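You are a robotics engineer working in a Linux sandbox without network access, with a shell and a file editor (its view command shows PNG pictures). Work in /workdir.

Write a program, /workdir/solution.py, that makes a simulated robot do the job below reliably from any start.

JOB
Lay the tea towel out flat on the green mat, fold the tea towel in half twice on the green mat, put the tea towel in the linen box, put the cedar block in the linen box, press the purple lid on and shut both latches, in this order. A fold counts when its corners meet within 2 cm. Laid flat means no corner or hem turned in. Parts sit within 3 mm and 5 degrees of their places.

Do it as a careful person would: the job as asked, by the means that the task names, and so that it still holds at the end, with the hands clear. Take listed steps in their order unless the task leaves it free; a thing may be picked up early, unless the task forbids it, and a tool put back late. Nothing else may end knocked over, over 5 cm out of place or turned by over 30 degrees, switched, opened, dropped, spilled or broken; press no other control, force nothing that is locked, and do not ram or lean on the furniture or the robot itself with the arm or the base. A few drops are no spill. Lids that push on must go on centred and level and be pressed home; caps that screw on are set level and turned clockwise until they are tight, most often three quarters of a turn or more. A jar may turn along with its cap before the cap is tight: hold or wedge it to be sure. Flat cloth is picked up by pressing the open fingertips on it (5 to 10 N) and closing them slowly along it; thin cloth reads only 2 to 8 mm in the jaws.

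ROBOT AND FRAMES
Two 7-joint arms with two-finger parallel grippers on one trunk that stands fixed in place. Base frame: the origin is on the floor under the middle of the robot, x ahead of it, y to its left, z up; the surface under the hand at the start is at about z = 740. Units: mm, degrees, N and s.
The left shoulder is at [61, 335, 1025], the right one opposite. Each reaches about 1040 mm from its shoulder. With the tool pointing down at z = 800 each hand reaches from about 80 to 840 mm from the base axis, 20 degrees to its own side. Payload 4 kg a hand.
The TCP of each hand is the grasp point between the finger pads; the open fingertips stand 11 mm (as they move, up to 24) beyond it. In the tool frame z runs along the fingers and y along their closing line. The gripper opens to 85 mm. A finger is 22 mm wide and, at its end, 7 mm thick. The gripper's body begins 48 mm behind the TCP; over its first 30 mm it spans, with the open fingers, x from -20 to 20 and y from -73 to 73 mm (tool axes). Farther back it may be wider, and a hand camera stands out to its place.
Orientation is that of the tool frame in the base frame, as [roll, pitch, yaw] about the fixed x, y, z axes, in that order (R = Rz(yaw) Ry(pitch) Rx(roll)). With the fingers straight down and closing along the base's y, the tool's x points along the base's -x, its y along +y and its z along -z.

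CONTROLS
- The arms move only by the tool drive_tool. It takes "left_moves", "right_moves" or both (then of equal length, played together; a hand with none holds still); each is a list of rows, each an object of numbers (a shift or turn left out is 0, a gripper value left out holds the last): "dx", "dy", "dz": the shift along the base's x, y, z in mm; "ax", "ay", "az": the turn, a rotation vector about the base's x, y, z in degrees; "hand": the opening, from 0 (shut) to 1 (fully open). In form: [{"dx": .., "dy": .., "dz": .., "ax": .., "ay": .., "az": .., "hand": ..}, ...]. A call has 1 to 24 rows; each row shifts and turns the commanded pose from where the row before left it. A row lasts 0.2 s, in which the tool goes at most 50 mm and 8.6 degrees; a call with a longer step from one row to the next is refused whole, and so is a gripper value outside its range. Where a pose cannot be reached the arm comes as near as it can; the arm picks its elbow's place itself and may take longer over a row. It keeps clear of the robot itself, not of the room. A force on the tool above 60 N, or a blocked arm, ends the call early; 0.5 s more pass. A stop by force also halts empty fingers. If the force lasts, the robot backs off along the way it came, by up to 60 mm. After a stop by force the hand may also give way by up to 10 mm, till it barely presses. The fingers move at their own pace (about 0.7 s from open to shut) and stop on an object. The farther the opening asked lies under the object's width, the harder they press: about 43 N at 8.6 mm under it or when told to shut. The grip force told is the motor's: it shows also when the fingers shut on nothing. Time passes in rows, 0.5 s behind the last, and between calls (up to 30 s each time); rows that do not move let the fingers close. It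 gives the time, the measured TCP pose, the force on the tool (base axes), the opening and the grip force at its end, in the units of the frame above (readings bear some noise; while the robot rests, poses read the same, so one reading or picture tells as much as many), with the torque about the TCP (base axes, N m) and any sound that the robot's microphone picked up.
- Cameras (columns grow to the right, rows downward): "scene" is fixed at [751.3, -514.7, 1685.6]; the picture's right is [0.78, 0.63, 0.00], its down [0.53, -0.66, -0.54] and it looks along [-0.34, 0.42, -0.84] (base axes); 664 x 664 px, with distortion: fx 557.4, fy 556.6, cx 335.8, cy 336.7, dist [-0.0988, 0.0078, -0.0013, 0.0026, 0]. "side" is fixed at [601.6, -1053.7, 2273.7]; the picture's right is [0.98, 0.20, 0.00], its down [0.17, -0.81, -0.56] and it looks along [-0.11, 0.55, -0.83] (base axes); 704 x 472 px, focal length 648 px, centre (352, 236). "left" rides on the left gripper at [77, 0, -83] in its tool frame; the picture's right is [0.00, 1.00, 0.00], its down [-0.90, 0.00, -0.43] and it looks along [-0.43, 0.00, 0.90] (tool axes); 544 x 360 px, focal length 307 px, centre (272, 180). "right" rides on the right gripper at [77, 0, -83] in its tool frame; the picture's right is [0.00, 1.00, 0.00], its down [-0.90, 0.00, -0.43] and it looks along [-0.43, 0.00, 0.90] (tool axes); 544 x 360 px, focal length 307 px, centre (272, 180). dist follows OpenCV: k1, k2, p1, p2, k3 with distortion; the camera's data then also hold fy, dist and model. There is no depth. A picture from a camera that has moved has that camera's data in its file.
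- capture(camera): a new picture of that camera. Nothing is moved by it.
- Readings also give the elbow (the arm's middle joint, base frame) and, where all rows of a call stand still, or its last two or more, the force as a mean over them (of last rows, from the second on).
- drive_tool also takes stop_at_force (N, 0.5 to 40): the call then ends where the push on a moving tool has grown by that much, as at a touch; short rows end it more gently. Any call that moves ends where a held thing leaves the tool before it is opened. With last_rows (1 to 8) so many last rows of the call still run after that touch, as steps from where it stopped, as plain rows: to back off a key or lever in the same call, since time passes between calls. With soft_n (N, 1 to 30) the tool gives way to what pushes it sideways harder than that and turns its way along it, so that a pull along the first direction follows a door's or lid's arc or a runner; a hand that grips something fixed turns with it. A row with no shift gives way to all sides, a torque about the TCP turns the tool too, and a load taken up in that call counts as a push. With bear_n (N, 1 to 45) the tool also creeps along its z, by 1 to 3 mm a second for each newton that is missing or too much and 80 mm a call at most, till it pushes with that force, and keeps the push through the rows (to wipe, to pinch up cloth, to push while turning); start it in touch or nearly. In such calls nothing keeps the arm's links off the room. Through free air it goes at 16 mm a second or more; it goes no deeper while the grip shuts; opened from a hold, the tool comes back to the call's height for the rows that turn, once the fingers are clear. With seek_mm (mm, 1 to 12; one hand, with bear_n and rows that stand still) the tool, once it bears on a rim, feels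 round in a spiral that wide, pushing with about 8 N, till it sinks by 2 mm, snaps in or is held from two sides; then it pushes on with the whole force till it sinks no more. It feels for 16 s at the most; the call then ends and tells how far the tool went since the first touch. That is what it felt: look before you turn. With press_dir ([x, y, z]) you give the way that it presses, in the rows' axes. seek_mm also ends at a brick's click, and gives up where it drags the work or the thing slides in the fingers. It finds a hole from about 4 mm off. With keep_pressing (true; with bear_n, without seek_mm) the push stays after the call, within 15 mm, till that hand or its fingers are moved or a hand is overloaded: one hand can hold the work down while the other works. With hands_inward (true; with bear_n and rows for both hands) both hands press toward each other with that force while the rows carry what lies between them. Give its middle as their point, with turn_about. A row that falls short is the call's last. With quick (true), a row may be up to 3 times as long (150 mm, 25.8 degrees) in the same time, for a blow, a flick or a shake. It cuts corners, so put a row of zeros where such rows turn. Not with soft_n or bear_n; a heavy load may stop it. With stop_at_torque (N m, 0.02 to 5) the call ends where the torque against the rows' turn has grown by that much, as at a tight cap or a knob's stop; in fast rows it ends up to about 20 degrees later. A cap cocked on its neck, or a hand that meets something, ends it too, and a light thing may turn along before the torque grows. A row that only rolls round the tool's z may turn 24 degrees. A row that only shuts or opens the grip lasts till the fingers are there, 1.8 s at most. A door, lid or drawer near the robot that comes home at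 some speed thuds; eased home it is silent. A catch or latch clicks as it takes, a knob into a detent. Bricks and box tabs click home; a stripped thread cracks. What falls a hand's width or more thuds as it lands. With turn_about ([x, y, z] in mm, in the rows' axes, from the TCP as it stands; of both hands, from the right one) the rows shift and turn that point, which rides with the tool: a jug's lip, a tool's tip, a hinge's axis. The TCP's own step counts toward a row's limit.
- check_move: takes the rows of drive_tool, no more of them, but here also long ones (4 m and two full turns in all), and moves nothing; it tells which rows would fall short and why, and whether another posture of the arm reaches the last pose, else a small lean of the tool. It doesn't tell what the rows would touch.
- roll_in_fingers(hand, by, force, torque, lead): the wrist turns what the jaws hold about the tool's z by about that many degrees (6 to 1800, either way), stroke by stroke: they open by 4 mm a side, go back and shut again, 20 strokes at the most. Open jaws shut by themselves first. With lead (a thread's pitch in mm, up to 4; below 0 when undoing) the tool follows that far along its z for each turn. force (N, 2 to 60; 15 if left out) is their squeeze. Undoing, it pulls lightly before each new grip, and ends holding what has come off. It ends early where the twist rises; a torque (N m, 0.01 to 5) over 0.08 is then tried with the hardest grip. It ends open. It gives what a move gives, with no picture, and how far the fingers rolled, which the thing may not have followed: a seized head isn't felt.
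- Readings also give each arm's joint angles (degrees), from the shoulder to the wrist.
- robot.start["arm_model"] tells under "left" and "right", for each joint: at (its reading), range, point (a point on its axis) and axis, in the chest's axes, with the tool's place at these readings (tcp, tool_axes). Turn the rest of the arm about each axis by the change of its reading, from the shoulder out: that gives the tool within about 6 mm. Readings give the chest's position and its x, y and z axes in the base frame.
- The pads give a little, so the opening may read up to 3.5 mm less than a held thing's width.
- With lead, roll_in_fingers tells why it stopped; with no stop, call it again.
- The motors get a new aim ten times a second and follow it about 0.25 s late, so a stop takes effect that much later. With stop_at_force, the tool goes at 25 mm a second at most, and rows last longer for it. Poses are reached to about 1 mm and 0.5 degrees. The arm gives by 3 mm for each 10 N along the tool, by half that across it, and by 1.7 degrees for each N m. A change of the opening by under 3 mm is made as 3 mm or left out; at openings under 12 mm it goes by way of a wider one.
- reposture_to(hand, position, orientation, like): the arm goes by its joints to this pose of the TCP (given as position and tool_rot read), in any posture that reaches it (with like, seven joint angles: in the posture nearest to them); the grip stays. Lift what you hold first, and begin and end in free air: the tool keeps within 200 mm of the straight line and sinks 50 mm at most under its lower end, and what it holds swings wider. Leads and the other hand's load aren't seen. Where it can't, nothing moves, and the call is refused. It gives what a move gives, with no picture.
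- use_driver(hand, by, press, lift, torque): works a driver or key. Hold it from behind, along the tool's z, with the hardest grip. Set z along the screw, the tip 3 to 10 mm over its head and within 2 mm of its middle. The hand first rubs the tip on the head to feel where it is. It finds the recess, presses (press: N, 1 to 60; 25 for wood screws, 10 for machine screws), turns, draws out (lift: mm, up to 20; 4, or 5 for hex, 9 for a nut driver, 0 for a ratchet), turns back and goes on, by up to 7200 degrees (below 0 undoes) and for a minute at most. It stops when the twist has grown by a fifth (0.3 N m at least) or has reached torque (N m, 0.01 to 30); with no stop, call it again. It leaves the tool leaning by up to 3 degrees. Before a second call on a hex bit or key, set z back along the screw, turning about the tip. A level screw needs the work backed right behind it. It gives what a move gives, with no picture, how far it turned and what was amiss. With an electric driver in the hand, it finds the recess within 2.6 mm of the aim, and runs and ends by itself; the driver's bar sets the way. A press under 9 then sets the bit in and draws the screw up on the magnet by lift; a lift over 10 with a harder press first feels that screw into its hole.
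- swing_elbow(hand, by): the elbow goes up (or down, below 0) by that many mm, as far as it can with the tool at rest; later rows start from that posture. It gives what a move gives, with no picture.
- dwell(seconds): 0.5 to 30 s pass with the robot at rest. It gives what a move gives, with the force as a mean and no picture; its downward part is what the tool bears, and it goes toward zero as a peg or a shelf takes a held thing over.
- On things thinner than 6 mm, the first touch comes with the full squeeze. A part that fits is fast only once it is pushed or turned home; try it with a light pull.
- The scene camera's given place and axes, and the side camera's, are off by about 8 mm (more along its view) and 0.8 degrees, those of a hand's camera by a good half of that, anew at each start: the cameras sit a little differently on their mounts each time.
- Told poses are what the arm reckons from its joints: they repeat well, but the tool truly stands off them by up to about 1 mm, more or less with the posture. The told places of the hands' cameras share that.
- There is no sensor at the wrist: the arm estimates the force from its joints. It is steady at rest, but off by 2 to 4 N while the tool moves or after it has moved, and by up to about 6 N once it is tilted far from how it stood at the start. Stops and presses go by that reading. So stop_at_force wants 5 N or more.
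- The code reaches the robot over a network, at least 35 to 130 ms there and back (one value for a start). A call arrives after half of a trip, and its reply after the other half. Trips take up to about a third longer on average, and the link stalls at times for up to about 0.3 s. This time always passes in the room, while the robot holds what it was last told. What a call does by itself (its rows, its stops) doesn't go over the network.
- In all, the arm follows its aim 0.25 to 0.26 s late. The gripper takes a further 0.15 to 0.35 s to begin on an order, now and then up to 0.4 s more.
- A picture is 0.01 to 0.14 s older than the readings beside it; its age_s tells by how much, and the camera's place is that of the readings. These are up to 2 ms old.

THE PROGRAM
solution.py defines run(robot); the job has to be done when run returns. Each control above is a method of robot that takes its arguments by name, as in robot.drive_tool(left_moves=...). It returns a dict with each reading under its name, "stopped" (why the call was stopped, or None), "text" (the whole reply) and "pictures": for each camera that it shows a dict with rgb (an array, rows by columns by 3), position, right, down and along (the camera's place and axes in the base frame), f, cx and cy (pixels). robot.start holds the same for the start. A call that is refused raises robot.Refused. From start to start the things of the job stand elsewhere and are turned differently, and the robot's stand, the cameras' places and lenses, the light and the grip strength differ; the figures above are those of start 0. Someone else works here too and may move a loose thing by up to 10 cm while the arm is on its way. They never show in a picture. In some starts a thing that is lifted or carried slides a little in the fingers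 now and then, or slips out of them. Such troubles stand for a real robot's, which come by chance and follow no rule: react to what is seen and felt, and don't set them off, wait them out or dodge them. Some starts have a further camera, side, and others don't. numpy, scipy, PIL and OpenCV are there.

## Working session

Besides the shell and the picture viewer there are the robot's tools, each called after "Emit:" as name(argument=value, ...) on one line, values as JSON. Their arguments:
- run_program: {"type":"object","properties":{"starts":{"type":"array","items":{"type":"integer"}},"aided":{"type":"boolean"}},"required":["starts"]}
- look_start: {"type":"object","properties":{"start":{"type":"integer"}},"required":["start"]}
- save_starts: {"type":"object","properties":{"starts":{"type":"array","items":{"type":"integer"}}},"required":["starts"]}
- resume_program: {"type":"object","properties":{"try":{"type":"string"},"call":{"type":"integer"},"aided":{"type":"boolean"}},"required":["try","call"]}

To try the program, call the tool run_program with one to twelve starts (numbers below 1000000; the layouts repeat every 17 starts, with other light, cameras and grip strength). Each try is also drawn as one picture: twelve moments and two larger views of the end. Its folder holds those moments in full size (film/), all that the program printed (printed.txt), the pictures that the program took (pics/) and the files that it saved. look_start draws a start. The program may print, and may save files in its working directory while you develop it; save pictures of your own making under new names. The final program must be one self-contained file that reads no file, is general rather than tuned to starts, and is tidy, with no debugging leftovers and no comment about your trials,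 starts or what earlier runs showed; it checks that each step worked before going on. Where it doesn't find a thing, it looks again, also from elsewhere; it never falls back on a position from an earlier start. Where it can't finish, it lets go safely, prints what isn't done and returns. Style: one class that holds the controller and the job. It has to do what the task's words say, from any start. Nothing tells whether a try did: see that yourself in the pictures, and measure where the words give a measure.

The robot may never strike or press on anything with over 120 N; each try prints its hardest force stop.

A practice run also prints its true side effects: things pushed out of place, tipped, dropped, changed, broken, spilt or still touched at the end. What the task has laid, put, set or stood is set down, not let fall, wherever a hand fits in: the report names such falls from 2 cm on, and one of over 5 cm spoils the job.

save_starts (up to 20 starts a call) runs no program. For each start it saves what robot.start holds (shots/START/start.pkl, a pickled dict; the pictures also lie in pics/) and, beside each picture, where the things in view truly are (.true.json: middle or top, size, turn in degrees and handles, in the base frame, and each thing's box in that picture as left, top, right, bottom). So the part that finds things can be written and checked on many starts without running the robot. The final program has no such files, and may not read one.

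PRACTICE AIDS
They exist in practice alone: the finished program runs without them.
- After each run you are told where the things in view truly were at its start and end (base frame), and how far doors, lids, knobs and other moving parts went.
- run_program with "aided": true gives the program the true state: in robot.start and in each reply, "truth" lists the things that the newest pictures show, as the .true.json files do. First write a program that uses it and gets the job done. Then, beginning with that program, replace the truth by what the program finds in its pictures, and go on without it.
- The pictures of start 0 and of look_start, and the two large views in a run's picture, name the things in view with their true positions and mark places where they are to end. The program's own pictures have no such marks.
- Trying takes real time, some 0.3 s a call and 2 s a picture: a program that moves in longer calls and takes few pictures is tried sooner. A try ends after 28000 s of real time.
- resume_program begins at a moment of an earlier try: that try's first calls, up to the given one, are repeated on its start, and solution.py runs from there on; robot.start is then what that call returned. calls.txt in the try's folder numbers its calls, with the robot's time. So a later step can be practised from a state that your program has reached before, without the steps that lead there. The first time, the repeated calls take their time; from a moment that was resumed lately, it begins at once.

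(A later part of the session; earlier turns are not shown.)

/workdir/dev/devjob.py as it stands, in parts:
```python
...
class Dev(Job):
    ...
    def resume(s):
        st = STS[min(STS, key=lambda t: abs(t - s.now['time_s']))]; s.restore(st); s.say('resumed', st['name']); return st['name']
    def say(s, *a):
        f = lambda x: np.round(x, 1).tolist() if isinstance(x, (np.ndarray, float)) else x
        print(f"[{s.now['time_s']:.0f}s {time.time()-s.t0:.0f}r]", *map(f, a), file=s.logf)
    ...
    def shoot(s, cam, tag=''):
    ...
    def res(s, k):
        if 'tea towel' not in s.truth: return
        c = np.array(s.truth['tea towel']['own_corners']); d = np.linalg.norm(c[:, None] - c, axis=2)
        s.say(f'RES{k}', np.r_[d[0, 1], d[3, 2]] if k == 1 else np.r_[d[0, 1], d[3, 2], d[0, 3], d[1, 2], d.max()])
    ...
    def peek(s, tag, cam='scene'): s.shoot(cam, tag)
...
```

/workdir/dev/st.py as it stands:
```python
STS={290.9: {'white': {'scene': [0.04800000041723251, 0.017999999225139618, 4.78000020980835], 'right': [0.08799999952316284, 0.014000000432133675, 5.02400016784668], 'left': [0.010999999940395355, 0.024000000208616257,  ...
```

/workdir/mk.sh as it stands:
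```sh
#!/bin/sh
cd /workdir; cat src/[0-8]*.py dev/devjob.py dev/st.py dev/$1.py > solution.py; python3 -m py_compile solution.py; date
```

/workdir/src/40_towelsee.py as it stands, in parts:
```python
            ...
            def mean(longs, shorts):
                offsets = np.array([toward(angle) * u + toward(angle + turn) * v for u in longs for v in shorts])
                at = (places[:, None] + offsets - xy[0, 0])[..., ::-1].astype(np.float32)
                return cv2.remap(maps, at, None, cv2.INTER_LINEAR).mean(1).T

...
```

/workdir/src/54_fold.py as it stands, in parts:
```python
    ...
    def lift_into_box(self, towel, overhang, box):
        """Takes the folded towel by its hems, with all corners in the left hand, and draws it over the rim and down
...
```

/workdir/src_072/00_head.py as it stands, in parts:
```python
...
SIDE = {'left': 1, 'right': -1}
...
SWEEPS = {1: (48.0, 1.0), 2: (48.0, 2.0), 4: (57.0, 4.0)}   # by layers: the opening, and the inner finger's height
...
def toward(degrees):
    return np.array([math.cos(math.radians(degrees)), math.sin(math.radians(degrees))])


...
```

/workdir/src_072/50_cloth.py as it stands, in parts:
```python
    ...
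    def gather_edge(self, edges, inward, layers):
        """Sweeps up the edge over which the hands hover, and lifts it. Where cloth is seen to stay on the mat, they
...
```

View /workdir/v/a.png

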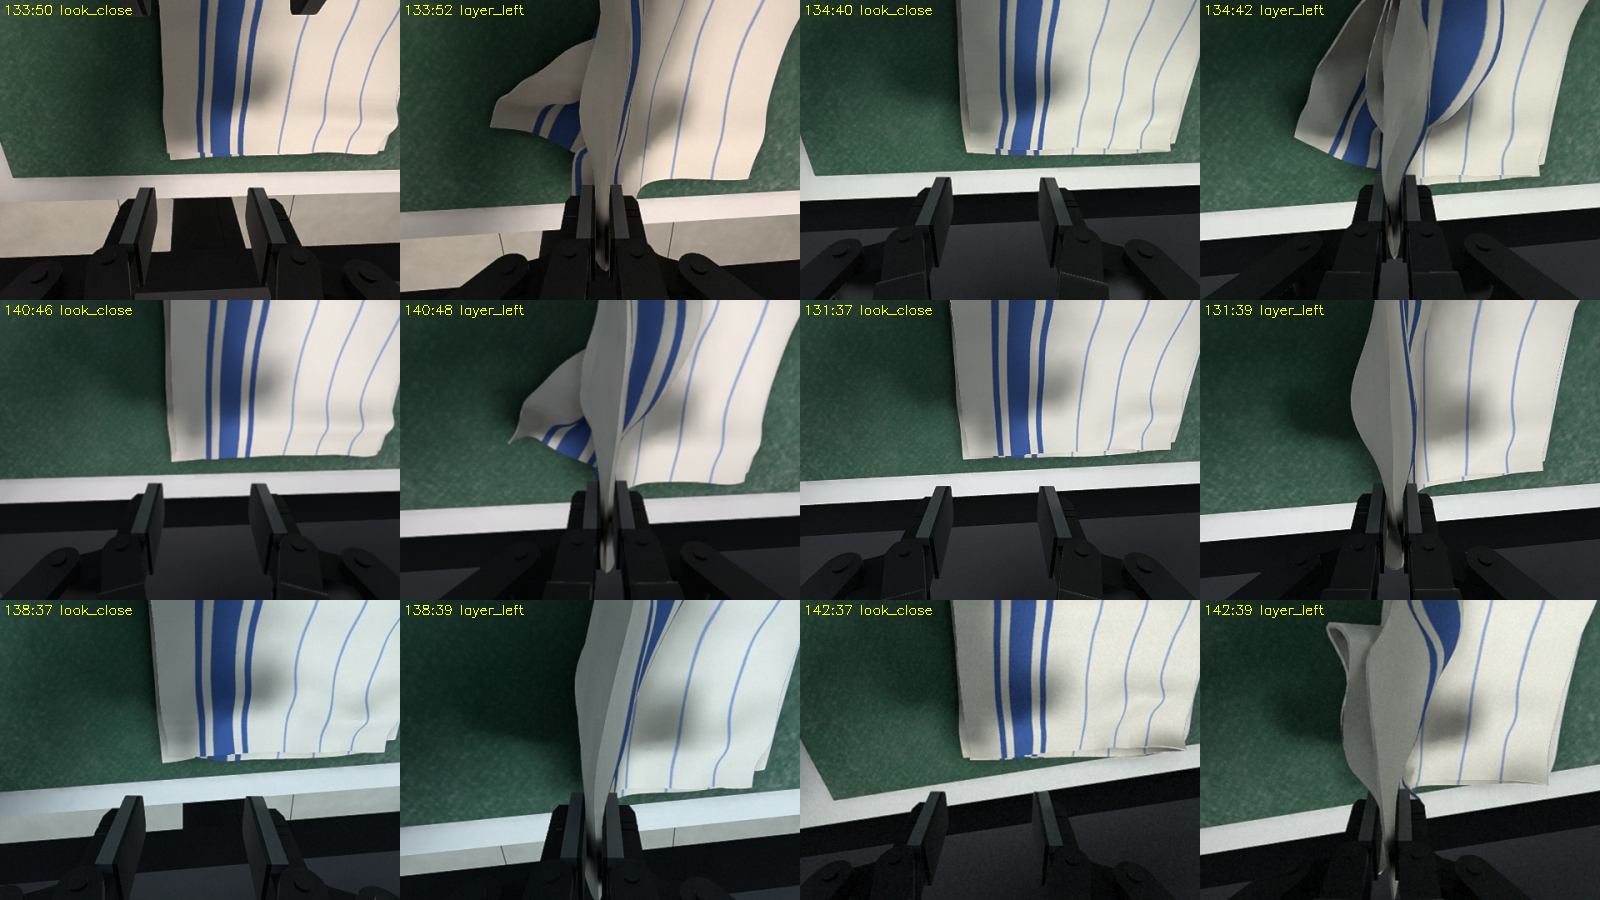

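```bash
cd /workdir; cat > dev/e78.py <<'E'
def run(robot):
    s = Dev(robot); s.resume()
    try:
        s.places['box'] = box = s.mat + [35, -348, 0]
        SWEEPS[4] = WIDTH
        def take_side(*a):
            edges = dict(left=np.array([279.3, 64.5]), right=np.array([380.4, 60.3])); angle = 89.5
            if s.gather_edge(edges, dict.fromkeys(SIDE, -toward(angle)), 4): return np.r_[np.mean(list(edges.values()), 0), angle]
        s.take_side = take_side
        shut = s.shut
        def shut2(h): shut(h); s.peek('swept')
        s.shut = shut2
        old = s.layer_left
        def layer_left(hand, *a):
            if hand == 'left':
                old(hand, *a)
                if min(c[2] for c in s.truth['tea towel']['own_corners']) < 775: raise TimeoutError
        s.layer_left = layer_left
        s.say('IN', s.lift_into_box(None, 0, box))
        s.shoot('scene'); s.res(3)
    except Exception:
        import traceback; s.say(traceback.format_exc()[-100:])
WIDTH = (57.0, 4.0)
E
./mk.sh e78
```

```text
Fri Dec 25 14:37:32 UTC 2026
```

Emit:
resume_program(try="077_start134", call=155, aided=true)

```text
start 134: the program ran to its end; ended at 322 s after 21 calls; force stops 0; side effects: none; picture: runs/078_start134/film.png
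truly, at the start (base frame, mm): tea towel middle [728.0, -29.0, 763.0], its own corners [[778.0, 82.0, 741.0], [676.0, -26.0, 741.0], [721.0, -145.0, 741.0], [842.0, -6.0, 741.0]], 25% lying open; green mat top [390.0, -20.0, 743.0], turned -90.0 degrees; linen box top [425.0, -368.0, 744.0], turned -180.0 degrees; cedar block middle [693.0, 212.0, 749.0], turned -49.0 degrees; linen box lid middle [390.0, 338.0, 749.0], turned -180.0 degrees; linen box middle [425.0, -368.0, 775.0], turned -180.0 degrees; linen box right latch middle [262.0, -368.0, 784.0], turned to 118.0 degrees (shut 0.0, open 120.0); linen box left latch middle [589.0, -368.0, 784.0], turned to 118.0 degrees (shut 0.0, open 120.0); tennis ball middle [685.0, -281.0, 778.0], turned 82.0 degrees
truly, at the end (base frame, mm): tea towel middle [433.0, -355.0, 749.0], its own corners [[525.0, -297.0, 746.0], [526.0, -303.0, 744.0], [532.0, -307.0, 755.0], [532.0, -299.0, 744.0]], 25% lying open; green mat top [390.0, -20.0, 743.0], turned -90.0 degrees; linen box top [425.0, -368.0, 744.0], turned -180.0 degrees; cedar block middle [693.0, 212.0, 749.0], turned -49.0 degrees; linen box lid middle [390.0, 338.0, 749.0], turned -180.0 degrees; linen box middle [425.0, -368.0, 775.0], turned -180.0 degrees; linen box left latch middle [589.0, -368.0, 784.0], turned to 118.2 degrees (shut 0.0, open 120.0); tennis ball middle [685.0, -281.0, 778.0], turned 82.0 degrees; ball dish middle [685.0, -281.0, 755.0], turned -98.0 degrees; linen box right latch middle [262.0, -368.0, 784.0], turned to 118.2 degrees (shut 0.0, open 120.0); yellow t-shirt middle [725.0, -634.0, 776.0], its own corners (two of the hem, then the upper outer ends) [[656.0, -636.0, 745.0], [713.0, -634.0, 745.0], [753.0, -731.0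, 745.0], [665.0, -556.0, 750.0]], the middle of its top edge [832.0, -649.0, 746.0], 21% lying open; wash basket middle [730.0, -645.0, 777.0], turned -90.0 degrees
truly, parts that move: linen box right latch turns from 0 (shut) to 120 (open) degrees: 118 at the start, 118 to 118.2 on the way, 118.2 at the end; linen box left latch turns from 0 (shut) to 120 (open) degrees: 118 at the start, 118 to 118.2 on the way, 118.2 at the end
```

```bash
cd /workdir; sed 's/ j=\[[^]]*\]//g' runs/078_start134/log.txt | cut -c1-220
```

```text
[291s 0r] resumed 077_start134:41
[296s 15r] pressed L [279,41,764,179,0,-4] z=763.9 F=[-2.0,0.7,10.6] w=58.8 g=2 R [390,39,766,-180,-31,-3] z=766.0 F=[-0.4,-1.2,9.5] w=58.3 g=1 
[302s 78r] cap 1 scene swept [[258,21,748],[261,21,744],[259,23,758],[253,21,755]] 0.2 774.0
[302s 78r] swept L [280,19,770,180,0,-6] z=769.5 F=[1.1,8.7,17.7] w=11.2 g=22 R [393,18,769,-180,-31,-5] z=769.2 F=[0.3,5.2,6.6] w=3.1 g=11 
[304s 93r] cap 2 left layer_left [[255,-18,801],[259,-18,795],[256,-16,812],[251,-17,809]] 0.2 827.0
[304s 93r] covered left 0 3
[306s 99r] ELBOW right [43.7, 54.4, 19.0, 73.0, -24.5, 86.6, -20.3] [312.0, -96.9, 1267.8] [38.9, 53.8, 9.3, 72.4, -18.3, 84.9, -25.4] [328.0, -121.2, 1271.9] None
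[312s 140r] cap 3 scene over [[261,-297,998],[261,-302,993],[262,-295,1008],[261,-290,1005]] 0.1 1031.0
[312s 140r] over L [259,-313,1023,90,0,-14] z=1023.1 F=[-1.5,-0.4,-1.5] w=6.8 g=16 R [260,-426,1024,-270,0,17] z=1023.7 F=[0.4,1.1,1.5] w=2.9 g=10 
[318s 181r] in L [483,-312,787,90,1,-16] z=787.3 F=[-1.9,-2.3,-1.2] w=6.8 g=17 R [484,-426,786,-270,0,17] z=786.1 F=[1.0,0.8,2.6] w=2.9 g=10 
[322s 196r] IN True
[322s 198r] cap 4 scene run [[525,-297,746],[526,-303,744],[532,-307,755],[532,-299,744]] 0.2 771.0
[322s 198r] RES3 [6.4, 13.6, 7.5, 13.2, 15.2]
```

```bash
cd /workdir; sed -i 's/^WIDTH = .*/WIDTH = (54.0, 4.0); STOP = 900/; s/< 775: raise/< STOP: raise/' dev/e78.py; ./mk.sh e78
```

```text
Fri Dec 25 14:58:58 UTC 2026
```

Emit:
resume_program(try="077_start134", call=155, aided=true)

```text
start 134: the program ran to its end; ended at 304 s after 12 calls; force stops 0; side effects: tea towel is still touched; picture: runs/079_start134/film.png
truly, at the start (base frame, mm): tea towel middle [728.0, -29.0, 763.0], its own corners [[778.0, 82.0, 741.0], [676.0, -26.0, 741.0], [721.0, -145.0, 741.0], [842.0, -6.0, 741.0]], 25% lying open; green mat top [390.0, -20.0, 743.0], turned -90.0 degrees; linen box top [425.0, -368.0, 744.0], turned -180.0 degrees; cedar block middle [693.0, 212.0, 749.0], turned -49.0 degrees; linen box lid middle [390.0, 338.0, 749.0], turned -180.0 degrees; linen box middle [425.0, -368.0, 775.0], turned -180.0 degrees; linen box right latch middle [262.0, -368.0, 784.0], turned to 118.0 degrees (shut 0.0, open 120.0); linen box left latch middle [589.0, -368.0, 784.0], turned to 118.0 degrees (shut 0.0, open 120.0); tennis ball middle [685.0, -281.0, 778.0], turned 82.0 degrees
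truly, at the end (base frame, mm): tea towel middle [316.0, -56.0, 765.0], its own corners [[263.0, -16.0, 810.0], [270.0, 30.0, 771.0], [257.0, -19.0, 830.0], [264.0, -11.0, 823.0]], 19% lying open; green mat top [390.0, -20.0, 743.0], turned -90.0 degrees; linen box top [425.0, -368.0, 744.0], turned -180.0 degrees; cedar block middle [693.0, 212.0, 749.0], turned -49.0 degrees; linen box lid middle [390.0, 338.0, 749.0], turned -180.0 degrees; linen box middle [425.0, -368.0, 775.0], turned -180.0 degrees; linen box right latch middle [262.0, -368.0, 784.0], turned to 118.0 degrees (shut 0.0, open 120.0); tennis ball middle [685.0, -281.0, 778.0], turned 82.0 degrees; ball dish middle [685.0, -281.0, 755.0], turned -98.0 degrees; linen box left latch middle [589.0, -368.0, 784.0], turned to 118.0 degrees (shut 0.0, open 120.0)
truly, parts that move: linen box right latch turns from 0 (shut) to 120 (open) degrees: 118 at the start, 118 to 118 on the way, 118 at the end; linen box left latch turns from 0 (shut) to 120 (open) degrees: 118 at the start, 118 to 118 on the way, 118 at the end
```

```bash
cd /workdir; sed 's/ j=\[[^]]*\]//g' runs/079_start134/log.txt | cut -c1-200 | head -6; sed -i 's/^WIDTH = .*/WIDTH = (68.0, 4.0); STOP = 775/' dev/e78.py; ./mk.sh e78
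```

```text
[291s 0r] resumed 077_start134:41
[296s 18r] pressed L [279,42,764,180,0,-4] z=764.5 F=[-1.3,2.0,10.6] w=55.9 g=2 R [391,40,767,-180,-31,-3] z=766.8 F=[-1.0,-0.8,9.6] w=55.2 g=1 
[302s 60r] cap 1 scene swept [[265,21,757],[262,26,744],[260,17,778],[265,25,770]] 0.2 779.0
[302s 60r] swept L [280,22,770,180,0,-6] z=769.6 F=[-1.3,7.0,16.8] w=12.0 g=21 R [394,20,770,-180,-31,-5] z=769.7 F=[1.1,5.1,8.2] w=4.3 g=6 
[304s 73r] cap 2 left layer_left [[263,-16,810],[270,30,772],[257,-19,830],[264,-11,823]] 0.2 830.0
[304s 73r] covered left 261 36
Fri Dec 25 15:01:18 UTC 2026
```

Emit:
resume_program(try="077_start134", call=155, aided=true)

```text
start 134: the program ran to its end; ended at 318 s after 16 calls; force stops 0; side effects: none; picture: runs/080_start134/film.png
truly, at the start (base frame, mm): tea towel middle [728.0, -29.0, 763.0], its own corners [[778.0, 82.0, 741.0], [676.0, -26.0, 741.0], [721.0, -145.0, 741.0], [842.0, -6.0, 741.0]], 25% lying open; green mat top [390.0, -20.0, 743.0], turned -90.0 degrees; linen box top [425.0, -368.0, 744.0], turned -180.0 degrees; cedar block middle [693.0, 212.0, 749.0], turned -49.0 degrees; linen box lid middle [390.0, 338.0, 749.0], turned -180.0 degrees; linen box middle [425.0, -368.0, 775.0], turned -180.0 degrees; linen box right latch middle [262.0, -368.0, 784.0], turned to 118.0 degrees (shut 0.0, open 120.0); linen box left latch middle [589.0, -368.0, 784.0], turned to 118.0 degrees (shut 0.0, open 120.0); tennis ball middle [685.0, -281.0, 778.0], turned 82.0 degrees
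truly, at the end (base frame, mm): tea towel middle [437.0, -363.0, 748.0], its own corners [[518.0, -295.0, 745.0], [521.0, -298.0, 744.0], [529.0, -299.0, 754.0], [532.0, -293.0, 744.0]], 27% lying open; green mat top [390.0, -20.0, 743.0], turned -90.0 degrees; linen box top [425.0, -368.0, 744.0], turned -180.0 degrees; cedar block middle [693.0, 212.0, 749.0], turned -49.0 degrees; linen box lid middle [390.0, 338.0, 749.0], turned -180.0 degrees; linen box middle [425.0, -368.0, 775.0], turned -180.0 degrees; linen box left latch middle [589.0, -368.0, 784.0], turned to 118.2 degrees (shut 0.0, open 120.0); tennis ball middle [685.0, -281.0, 778.0], turned 82.0 degrees; ball dish middle [685.0, -281.0, 755.0], turned -98.0 degrees; linen box right latch middle [262.0, -368.0, 784.0], turned to 118.2 degrees (shut 0.0, open 120.0); yellow t-shirt middle [725.0, -634.0, 776.0], its own corners (two of the hem, then the upper outer ends) [[656.0, -636.0, 745.0], [713.0, -634.0, 745.0], [753.0, -731.0, 745.0], [665.0, -556.0, 750.0]], the middle of its top edge [832.0, -649.0, 746.0], 21% lying open; wash basket middle [730.0, -645.0, 777.0], turned -90.0 degrees
truly, parts that move: linen box right latch turns from 0 (shut) to 120 (open) degrees: 118 at the start, 118 to 118.2 on the way, 118.2 at the end; linen box left latch turns from 0 (shut) to 120 (open) degrees: 118 at the start, 118 to 118.2 on the way, 118.2 at the end
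```

```bash
cd /workdir; sed 's/ j=\[[^]]*\]//g' runs/080_start134/log.txt | cut -c1-200 | grep -v ELBOW
```

```text
[291s 0r] resumed 077_start134:41
[296s 19r] pressed L [279,34,761,180,0,-3] z=760.8 F=[-1.4,2.5,10.4] w=70.3 g=3 R [388,33,763,-180,-31,-2] z=763.4 F=[-1.1,-1.1,9.7] w=69.6 g=2 
[299s 55r] cap 1 scene swept [[258,12,751],[260,13,744],[260,13,771],[256,12,757]] 0.2 778.0
[299s 55r] swept L [281,8,770,180,0,-5] z=769.6 F=[1.0,8.0,17.8] w=12.0 g=21 R [393,5,770,-180,-31,-4] z=769.9 F=[1.3,4.3,9.4] w=8.4 g=16 
[301s 72r] cap 2 left layer_left [[254,-28,803],[257,-27,796],[260,-22,830],[252,-25,812]] 0.2 833.0
[301s 72r] covered left 0 7
[309s 124r] cap 3 scene over [[261,-298,999],[262,-300,992],[262,-298,1028],[264,-293,1008]] 0.1 1032.0
[309s 124r] over L [258,-314,1023,90,0,-14] z=1023.0 F=[-1.4,-1.2,-1.3] w=7.9 g=12 R [260,-426,1023,-270,0,17] z=1022.8 F=[-0.9,4.6,2.2] w=7.2 g=13 
[315s 171r] in L [482,-313,787,90,1,-16] z=787.1 F=[-1.6,-3.0,-1.2] w=7.9 g=12 R [484,-426,787,-270,0,17] z=787.4 F=[0.6,1.2,1.7] w=7.2 g=13 
[318s 184r] IN True
[318s 186r] cap 4 scene run [[518,-295,745],[521,-298,744],[529,-299,754],[532,-293,744]] 0.3 762.0
[318s 186r] RES3 [4.4, 12.0, 14.2, 12.8, 14.8]
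```

```bash
cd /workdir && ls src dev | head -120 && cat mk.sh && wc -l src/*.py && cat dev/st.py dev/e77.py dev/e78.py dev/e71.py
```

```text
dev:
base.py
caps.py
col.py
devjob.py
e1.py
e10.py
e11.py
e12.py
e13.py
e14.py
e15.py
e16.py
e17.py
e18.py
e19.py
e2.py
e20.py
e21.py
e22.py
e23.py
e24.py
e25.py
e26.py
e27.py
e28.py
e29.py
e3.py
e30.py
e31.py
e33.py
e34.py
e35.py
e36.py
e4.py
e40.py
e41.py
e42.py
e43.py
e44.py
e45.py
e46.py
e47.py
e47_.py
e48.py
e48_.py
e49.py
e49_.py
e5.py
e50.py
e50_.py
e51.py
e51_.py
e54.py
e56.py
e57.py
e58.py
e59.py
e60.py
e61.py
e62.py
e63.py
e64.py
e7.py
e70.py
e71.py
e73.py
e77.py
e78.py
e8.py
e9.py
lg.sh
lib10.py
lib11.py
lib8.py
lib9.py
mkst.py
mock.py
off.py
old_50_towel.txt
sh.py
st.py
st2.txt
strip.py
sum.sh
t1.py
t2.py
t_act.py
t_band.py
t_box.py
t_c2.py
t_c3.py
t_caps.py
t_chk.py
t_corner.py
t_cov.py
t_dang.py
t_dang2.py
t_f.py
t_f1.py
t_f2.py
t_f3.py
t_fr.py
t_g2.py
t_h2.py
t_heap.py
t_iron.py
t_lid.py
t_ll.py
t_mat.py
t_oh.py
t_par.py
t_pull.py
t_see.py
t_st.py
t_things.py
t_turn.py
t_unf.py
t_z.py
tv.py
#!/bin/sh
cd /workdir; cat src/[0-8]*.py dev/devjob.py dev/st.py dev/$1.py > solution.py; python3 -m py_compile solution.py; date
   98 src/00_head.py
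  166 src/10_arms.py
  133 src/20_eyes.py
   79 src/30_mat.py
  117 src/40_towelsee.py
  226 src/50_cloth.py
  291 src/52_spread.py
  189 src/54_fold.py
  136 src/60_things.py
   71 src/70_pack.py
  197 src/75_lid.py
   35 src/80_job.py
 1738 total
STS={290.9: {'white': {'scene': [0.04800000041723251, 0.017999999225139618, 4.78000020980835], 'right': [0.08799999952316284, 0.014000000432133675, 5.02400016784668], 'left': [0.010999999940395355, 0.024000000208616257, 5.078000068664551], 'side': [0.09799999743700027, 0.01899999938905239, 4.679999828338623]}, 'mount_error': {'left': [2.552, 4.518, -4.932, 0.508, 0.036, -0.416], 'right': [-1.545, 2.854, -6.33, 0.037, 0.112, -0.356]}, 'mat': [389.769, -20.305, 0.196], 'mat_size': [317.954, 449.722], 'name': '077_start134:41'}, 364.9: {'white': {'scene': [-0.05000000074505806, 0.03700000047683716, 4.715000152587891], 'right': [-0.01899999938905239, 0.02199999988079071, 5.2129998207092285], 'left': [-0.004000000189989805, -0.00800000037997961, 5.289000034332275], 'side': [-0.02800000086426735, 0.03099999949336052, 4.966000080108643]}, 'mount_error': {'left': [-2.311, 0.484, -2.672, 0.473, -0.163, -0.105], 'right': [-7.84, -3.869, -2.101, -0.253, 0.412, 0.205]}, 'mat': [390.693, 31.77, -0.075], 'mat_size': [315.873, 446.501], 'name': '077_start140:47'}}
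def run(robot):
    s = Dev(robot); s.limit = 370
    try:
        s.get_ready(); s.pack_towel()
    except Exception:
        import traceback; s.say(traceback.format_exc()[-300:])
def run(robot):
    s = Dev(robot); s.resume()
    try:
        s.places['box'] = box = s.mat + [35, -348, 0]
        SWEEPS[4] = WIDTH
        def take_side(*a):
            edges = dict(left=np.array([279.3, 64.5]), right=np.array([380.4, 60.3])); angle = 89.5
            if s.gather_edge(edges, dict.fromkeys(SIDE, -toward(angle)), 4): return np.r_[np.mean(list(edges.values()), 0), angle]
        s.take_side = take_side
        shut = s.shut
        def shut2(h): shut(h); s.peek('swept')
        s.shut = shut2
        old = s.layer_left
        def layer_left(hand, *a):
            if hand == 'left':
                old(hand, *a)
                if min(c[2] for c in s.truth['tea towel']['own_corners']) < STOP: raise TimeoutError
        s.layer_left = layer_left
        s.say('IN', s.lift_into_box(None, 0, box))
        s.shoot('scene'); s.res(3)
    except Exception:
        import traceback; s.say(traceback.format_exc()[-100:])
WIDTH = (68.0, 4.0); STOP = 775
def run(robot):
    s = Dev(robot); s.limit = 780
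    try:
        s.work(); s.tl(); s.res(5)
    except Exception:
        import traceback; s.say(traceback.format_exc()[-600:])
```

```bash
cd /workdir && grep -n "SWEEPS\|dangle\|def " src/*.py | head -220
```

```text
src/00_head.py:24:SWEEPS = {1: (48.0, 1.0), 2: (48.0, 2.0), 4: (57.0, 4.0)}   # by layers: the opening, and the inner finger's height
src/00_head.py:36:def unit(v):
src/00_head.py:41:def norm(v):
src/00_head.py:45:def heading(v):
src/00_head.py:49:def toward(degrees):
src/00_head.py:53:def wrap(degrees, period=360.0):
src/00_head.py:57:def turn2(degrees):
src/00_head.py:61:def tool_axes(yaw, lean):
src/00_head.py:66:def other(hand):
src/00_head.py:70:def finger_length(width):
src/00_head.py:75:def shifted(pose, dx=0.0, dy=0.0, dz=0.0):
src/00_head.py:82:    def __init__(self, robot):
src/00_head.py:96:    def say(self, *words):
src/10_arms.py:3:    def pose(self, hand):
src/10_arms.py:12:    def opening(self, hand):
src/10_arms.py:15:    def force(self, hand):
src/10_arms.py:18:    def bearing(self, hand, place):
src/10_arms.py:21:    def winding(self, hand, place, yaw):
src/10_arms.py:25:    def reaches(self, hand, place, lean):
src/10_arms.py:36:    def least_lean(self, hand, place, way=None, most=60, base=0.0):
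src/10_arms.py:44:    def aim(self, hand, place, yaw, lean=None):
src/10_arms.py:52:    def drive(self, rows, **options):
src/10_arms.py:57:    def move(self, ways, opening=None, step=45.0, settle=0, **options):
src/10_arms.py:79:    def is_at(self, hand, pose):
src/10_arms.py:84:    def row(a, b):
src/10_arms.py:88:    def travel(self, ways, **options):
src/10_arms.py:95:    def lift(self, hands, height, **options):
src/10_arms.py:98:    def grip(self, hands, width):
src/10_arms.py:101:    def rest_pose(self, hand):
src/10_arms.py:105:    def above(self, hand, pose, height):
src/10_arms.py:114:    def level(self, hand):
src/10_arms.py:119:    def send(self, poses, loaded=False, **options):
src/10_arms.py:132:    def raise_elbows(self, hands, most=45):
src/10_arms.py:140:    def leans_back(self, hand):
src/10_arms.py:144:    def go(self, poses, **options):
src/10_arms.py:148:    def at_tip(self, hand, tip, yaw, lean, width):
src/10_arms.py:152:    def nearer_hand(self, place):
src/10_arms.py:155:    def unwind(self, hand, pose):
src/20_eyes.py:3:    def view_pose(self, hand, point, height, yaw, tilt=0.0):
src/20_eyes.py:10:    def shoot(self, camera):
src/20_eyes.py:14:    def develop(self, camera, picture):
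src/20_eyes.py:32:    def camera_frame(self, picture):
src/20_eyes.py:39:    def lens(picture):
src/20_eyes.py:44:    def project(self, picture, points):
src/20_eyes.py:55:    def rays(self, picture, pixels):
src/20_eyes.py:59:    def on_plane(self, picture, pixels, z):
src/20_eyes.py:64:    def sample(self, picture, xy, z):
src/20_eyes.py:73:    def grid(middle, half, pitch=1.0):
src/20_eyes.py:79:    def shows(kind, tone):
src/20_eyes.py:97:    def blobs(mask, clean=3):
src/20_eyes.py:104:    def rectangle(points):
src/20_eyes.py:109:    def edge_pixels(self, picture, points, normals, z, channel, levels, reach):
src/20_eyes.py:130:    def linear(tone):
src/30_mat.py:3:    def on_mat(self, x, y, z=0.0):
src/30_mat.py:7:    def mat_coordinates(self, xy):
src/30_mat.py:10:    def spot_mat(self, pictures):
src/30_mat.py:22:    def find_mat(self):
src/30_mat.py:36:    def calibrate(self):
src/30_mat.py:51:    def mat_edge(self, outside=0.0):
src/30_mat.py:62:    def fit_mat(self, pictures, reach):
src/30_mat.py:70:        def misses(guess):
src/40_towelsee.py:3:    def over_mat(self, xy, margin=0.0):
src/40_towelsee.py:6:    def see_towel(self, picture, middle, half, z=MAT_Z + 2):
src/40_towelsee.py:28:    def tips(self, towel):
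src/40_towelsee.py:34:        def along(distance):
src/40_towelsee.py:47:    def see_corners(self, picture, middle, half, z):
src/40_towelsee.py:57:        def match(places, angle, turn):
src/40_towelsee.py:58:            def mean(longs, shorts):
src/40_towelsee.py:69:        def best_fits(places, angles, turns):
src/40_towelsee.py:86:    def middle_line(self, towel, near, angle, reach=120):
src/40_towelsee.py:91:        def strength(shift, turn):
src/40_towelsee.py:99:    def cloth_ends(towel, point, angle):
src/40_towelsee.py:105:    def spot_towel(self, picture, near=None):
src/50_cloth.py:3:    def plan_pinch(self, hand, xy, closing, swing=0.0, slants=(0, 15, -15, 30, -30)):
src/50_cloth.py:19:    def beside_box_wall(self, xy):
src/50_cloth.py:24:    def plan_corner(self, hand, corner, goal):
src/50_cloth.py:31:    def plan_tip(self, hand, tip, goal):
src/50_cloth.py:37:    def hover(self, poses):
src/50_cloth.py:41:    def corners_below(self, hand, place, half):
src/50_cloth.py:45:    def same_corner(corner, found, within):
src/50_cloth.py:50:    def corner_again(self, hand, corner, within):
src/50_cloth.py:54:    def press(self, hands, force, rows=7):
src/50_cloth.py:57:    def shut(self, hands):
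src/50_cloth.py:63:    def pinch(self, poses):
src/50_cloth.py:78:    def pinch_firmly(self, poses, inward):
src/50_cloth.py:88:    def plan_sweep(self, hand, edge, inward, layers, stance):
src/50_cloth.py:92:        width, rise = SWEEPS[layers]
src/50_cloth.py:105:    def sweep(self, ways):
src/50_cloth.py:113:    def gather_edge(self, edges, inward, layers):
src/50_cloth.py:120:            def through(steps):
src/50_cloth.py:123:            self.move({hand: shifted(way[0][0], dz=15) for hand, way in ways.items()}, opening=SWEEPS[layers][0], step=25)
src/50_cloth.py:141:    def layer_left(self, hand, edge, inward, layers):
src/50_cloth.py:142:        """Whether cloth still lies where the lifted edge was, or one of the four corners dangles from the hand."""
src/50_cloth.py:148:        dangle = np.max(np.maximum.accumulate(bare) - bare, initial=0)
src/50_cloth.py:149:        self.say('covered', hand, cloth[:36].sum(), dangle)
src/50_cloth.py:152:        return cloth[:36].sum() > 100 or layers == 4 and dangle > 6
src/50_cloth.py:154:    def unroll_hem(self, outward, length):
src/50_cloth.py:163:    def holds_cloth(self, hand):
src/50_cloth.py:166:    def span(self):
src/50_cloth.py:169:    def draw_taut(self, longest):
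src/50_cloth.py:176:    def holding(self, hand, tip, yaw, lean=0.0):
src/50_cloth.py:184:    def stations(self, yaws, line, course, origin, splay=None):
src/50_cloth.py:193:    def follow(self, ways, step):
src/50_cloth.py:207:    def carry(self, yaws, line, course, step=35):
src/50_cloth.py:211:    def release(self, hands, width=24):
src/50_cloth.py:215:    def put_down(self):
src/52_spread.py:3:    def spread_towel(self, towel):
src/52_spread.py:43:    def look_at_mat(self):
src/52_spread.py:47:    def fetch_towel(self):
src/52_spread.py:62:    def is_stacked(self, towel):
src/52_spread.py:66:    def shake_out(self, towel):
src/52_spread.py:79:    def plan_start(self, end):
src/52_spread.py:89:    def unfurl_from(self, ends):
src/52_spread.py:115:    def unfurl(self, hand, yaw, twist):
src/52_spread.py:167:    def look_beside(self, hand, place):
src/52_spread.py:172:    def plan_end(self, hand, end, goal, trail):
src/52_spread.py:178:    def lay_out(self, yaws, slack, taut, drop):
src/52_spread.py:190:    def turn_over(self, frame):
src/52_spread.py:203:    def towel_frame(self, towel):
src/52_spread.py:227:    def square_corner(outline, long, short):
src/52_spread.py:233:    def lies_down(self, hand, corner, limit):
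src/52_spread.py:244:    def iron_corner(self, corner):
src/52_spread.py:258:    def pull_edge(self, frame):
src/52_spread.py:280:    def slide(self, poses, shifts):
src/54_fold.py:3:    def look_close(self, hand):
src/54_fold.py:7:    def upright(self, hand, xy, z, yaw):
src/54_fold.py:11:    def leave_crease(self, way):
src/54_fold.py:16:    def fold_ends(self, frame):
src/54_fold.py:22:        def grips():
src/54_fold.py:49:    def take_side(self, towel, turn, layers, insets, stances):
src/54_fold.py:73:    def fold_sides(self, towel):
src/54_fold.py:85:    def flatten_hem(self, outward):
src/54_fold.py:90:        def through(*steps):
src/54_fold.py:107:    def fingertips(self, hand):
src/54_fold.py:111:    def lift_into_box(self, towel, overhang, box):
src/54_fold.py:119:        def stations(origin, course, share):
src/54_fold.py:138:    def lies_folded(self, towel, size):
src/54_fold.py:147:    def overhang(self, before, towel):
src/54_fold.py:154:    def lies_in_box(self, box):
src/54_fold.py:163:    def pack_towel(self):
src/60_things.py:3:    def patches(self, picture, kind, z, near=None, half=230):
src/60_things.py:17:    def see_block(self, picture, near=None, half=230, z=TABLE_Z):
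src/60_things.py:25:    def see_lid(self, picture, near=None, half=260):
src/60_things.py:32:    def lid_outline(self, picture, near):
src/60_things.py:45:    def fit_lid(self, pictures, near):
src/60_things.py:49:        def misses(lid):
src/60_things.py:66:    def see_handle(self, picture, lid):
src/60_things.py:83:    def see_box(self, picture, near=None, half=230):
src/60_things.py:100:    def look_at(self, hand, place, height, yaw=None):
src/60_things.py:110:    def guesses(self, name, see):
src/60_things.py:125:    def find(self, name, see, height, yaw=None):
src/70_pack.py:3:    def find_box(self):
src/70_pack.py:6:    def plan_block(self, block, box):
src/70_pack.py:19:    def take_block(self, box):
src/70_pack.py:42:    def backed(pose, distance):
src/70_pack.py:46:    def let_go(self, hand, width):
src/70_pack.py:53:    def block_in_box(self, box):
src/70_pack.py:58:    def pack_block(self):
src/75_lid.py:3:    def find_lid(self):
src/75_lid.py:14:    def lid_grip(self, hand, lid):
src/75_lid.py:19:    def can_hold_lid(self, hand, lid):
src/75_lid.py:23:    def take_lid(self, hand, lid):
src/75_lid.py:41:    def holds_lid(self, hand):
src/75_lid.py:44:    def lid_slide(self, hand):
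src/75_lid.py:53:    def carry_lid(self, hand, goal):
src/75_lid.py:73:    def measure_box(self):
src/75_lid.py:83:    def press_lid(self, hand, lid):
src/75_lid.py:94:    def put_lid_on(self):
src/75_lid.py:121:    def latch_way(self, hand, place, out):
src/75_lid.py:133:    def see_latch(self, picture, lid, out):
src/75_lid.py:143:    def hold_box(self, hand, lid):
src/75_lid.py:159:    def shut_latch(self, hand, place, out, hangs):
src/75_lid.py:175:    def shut_latches(self):
src/80_job.py:4:    def get_ready(self):
src/80_job.py:9:    def stand_back(self):
src/80_job.py:16:    def work(self):
```

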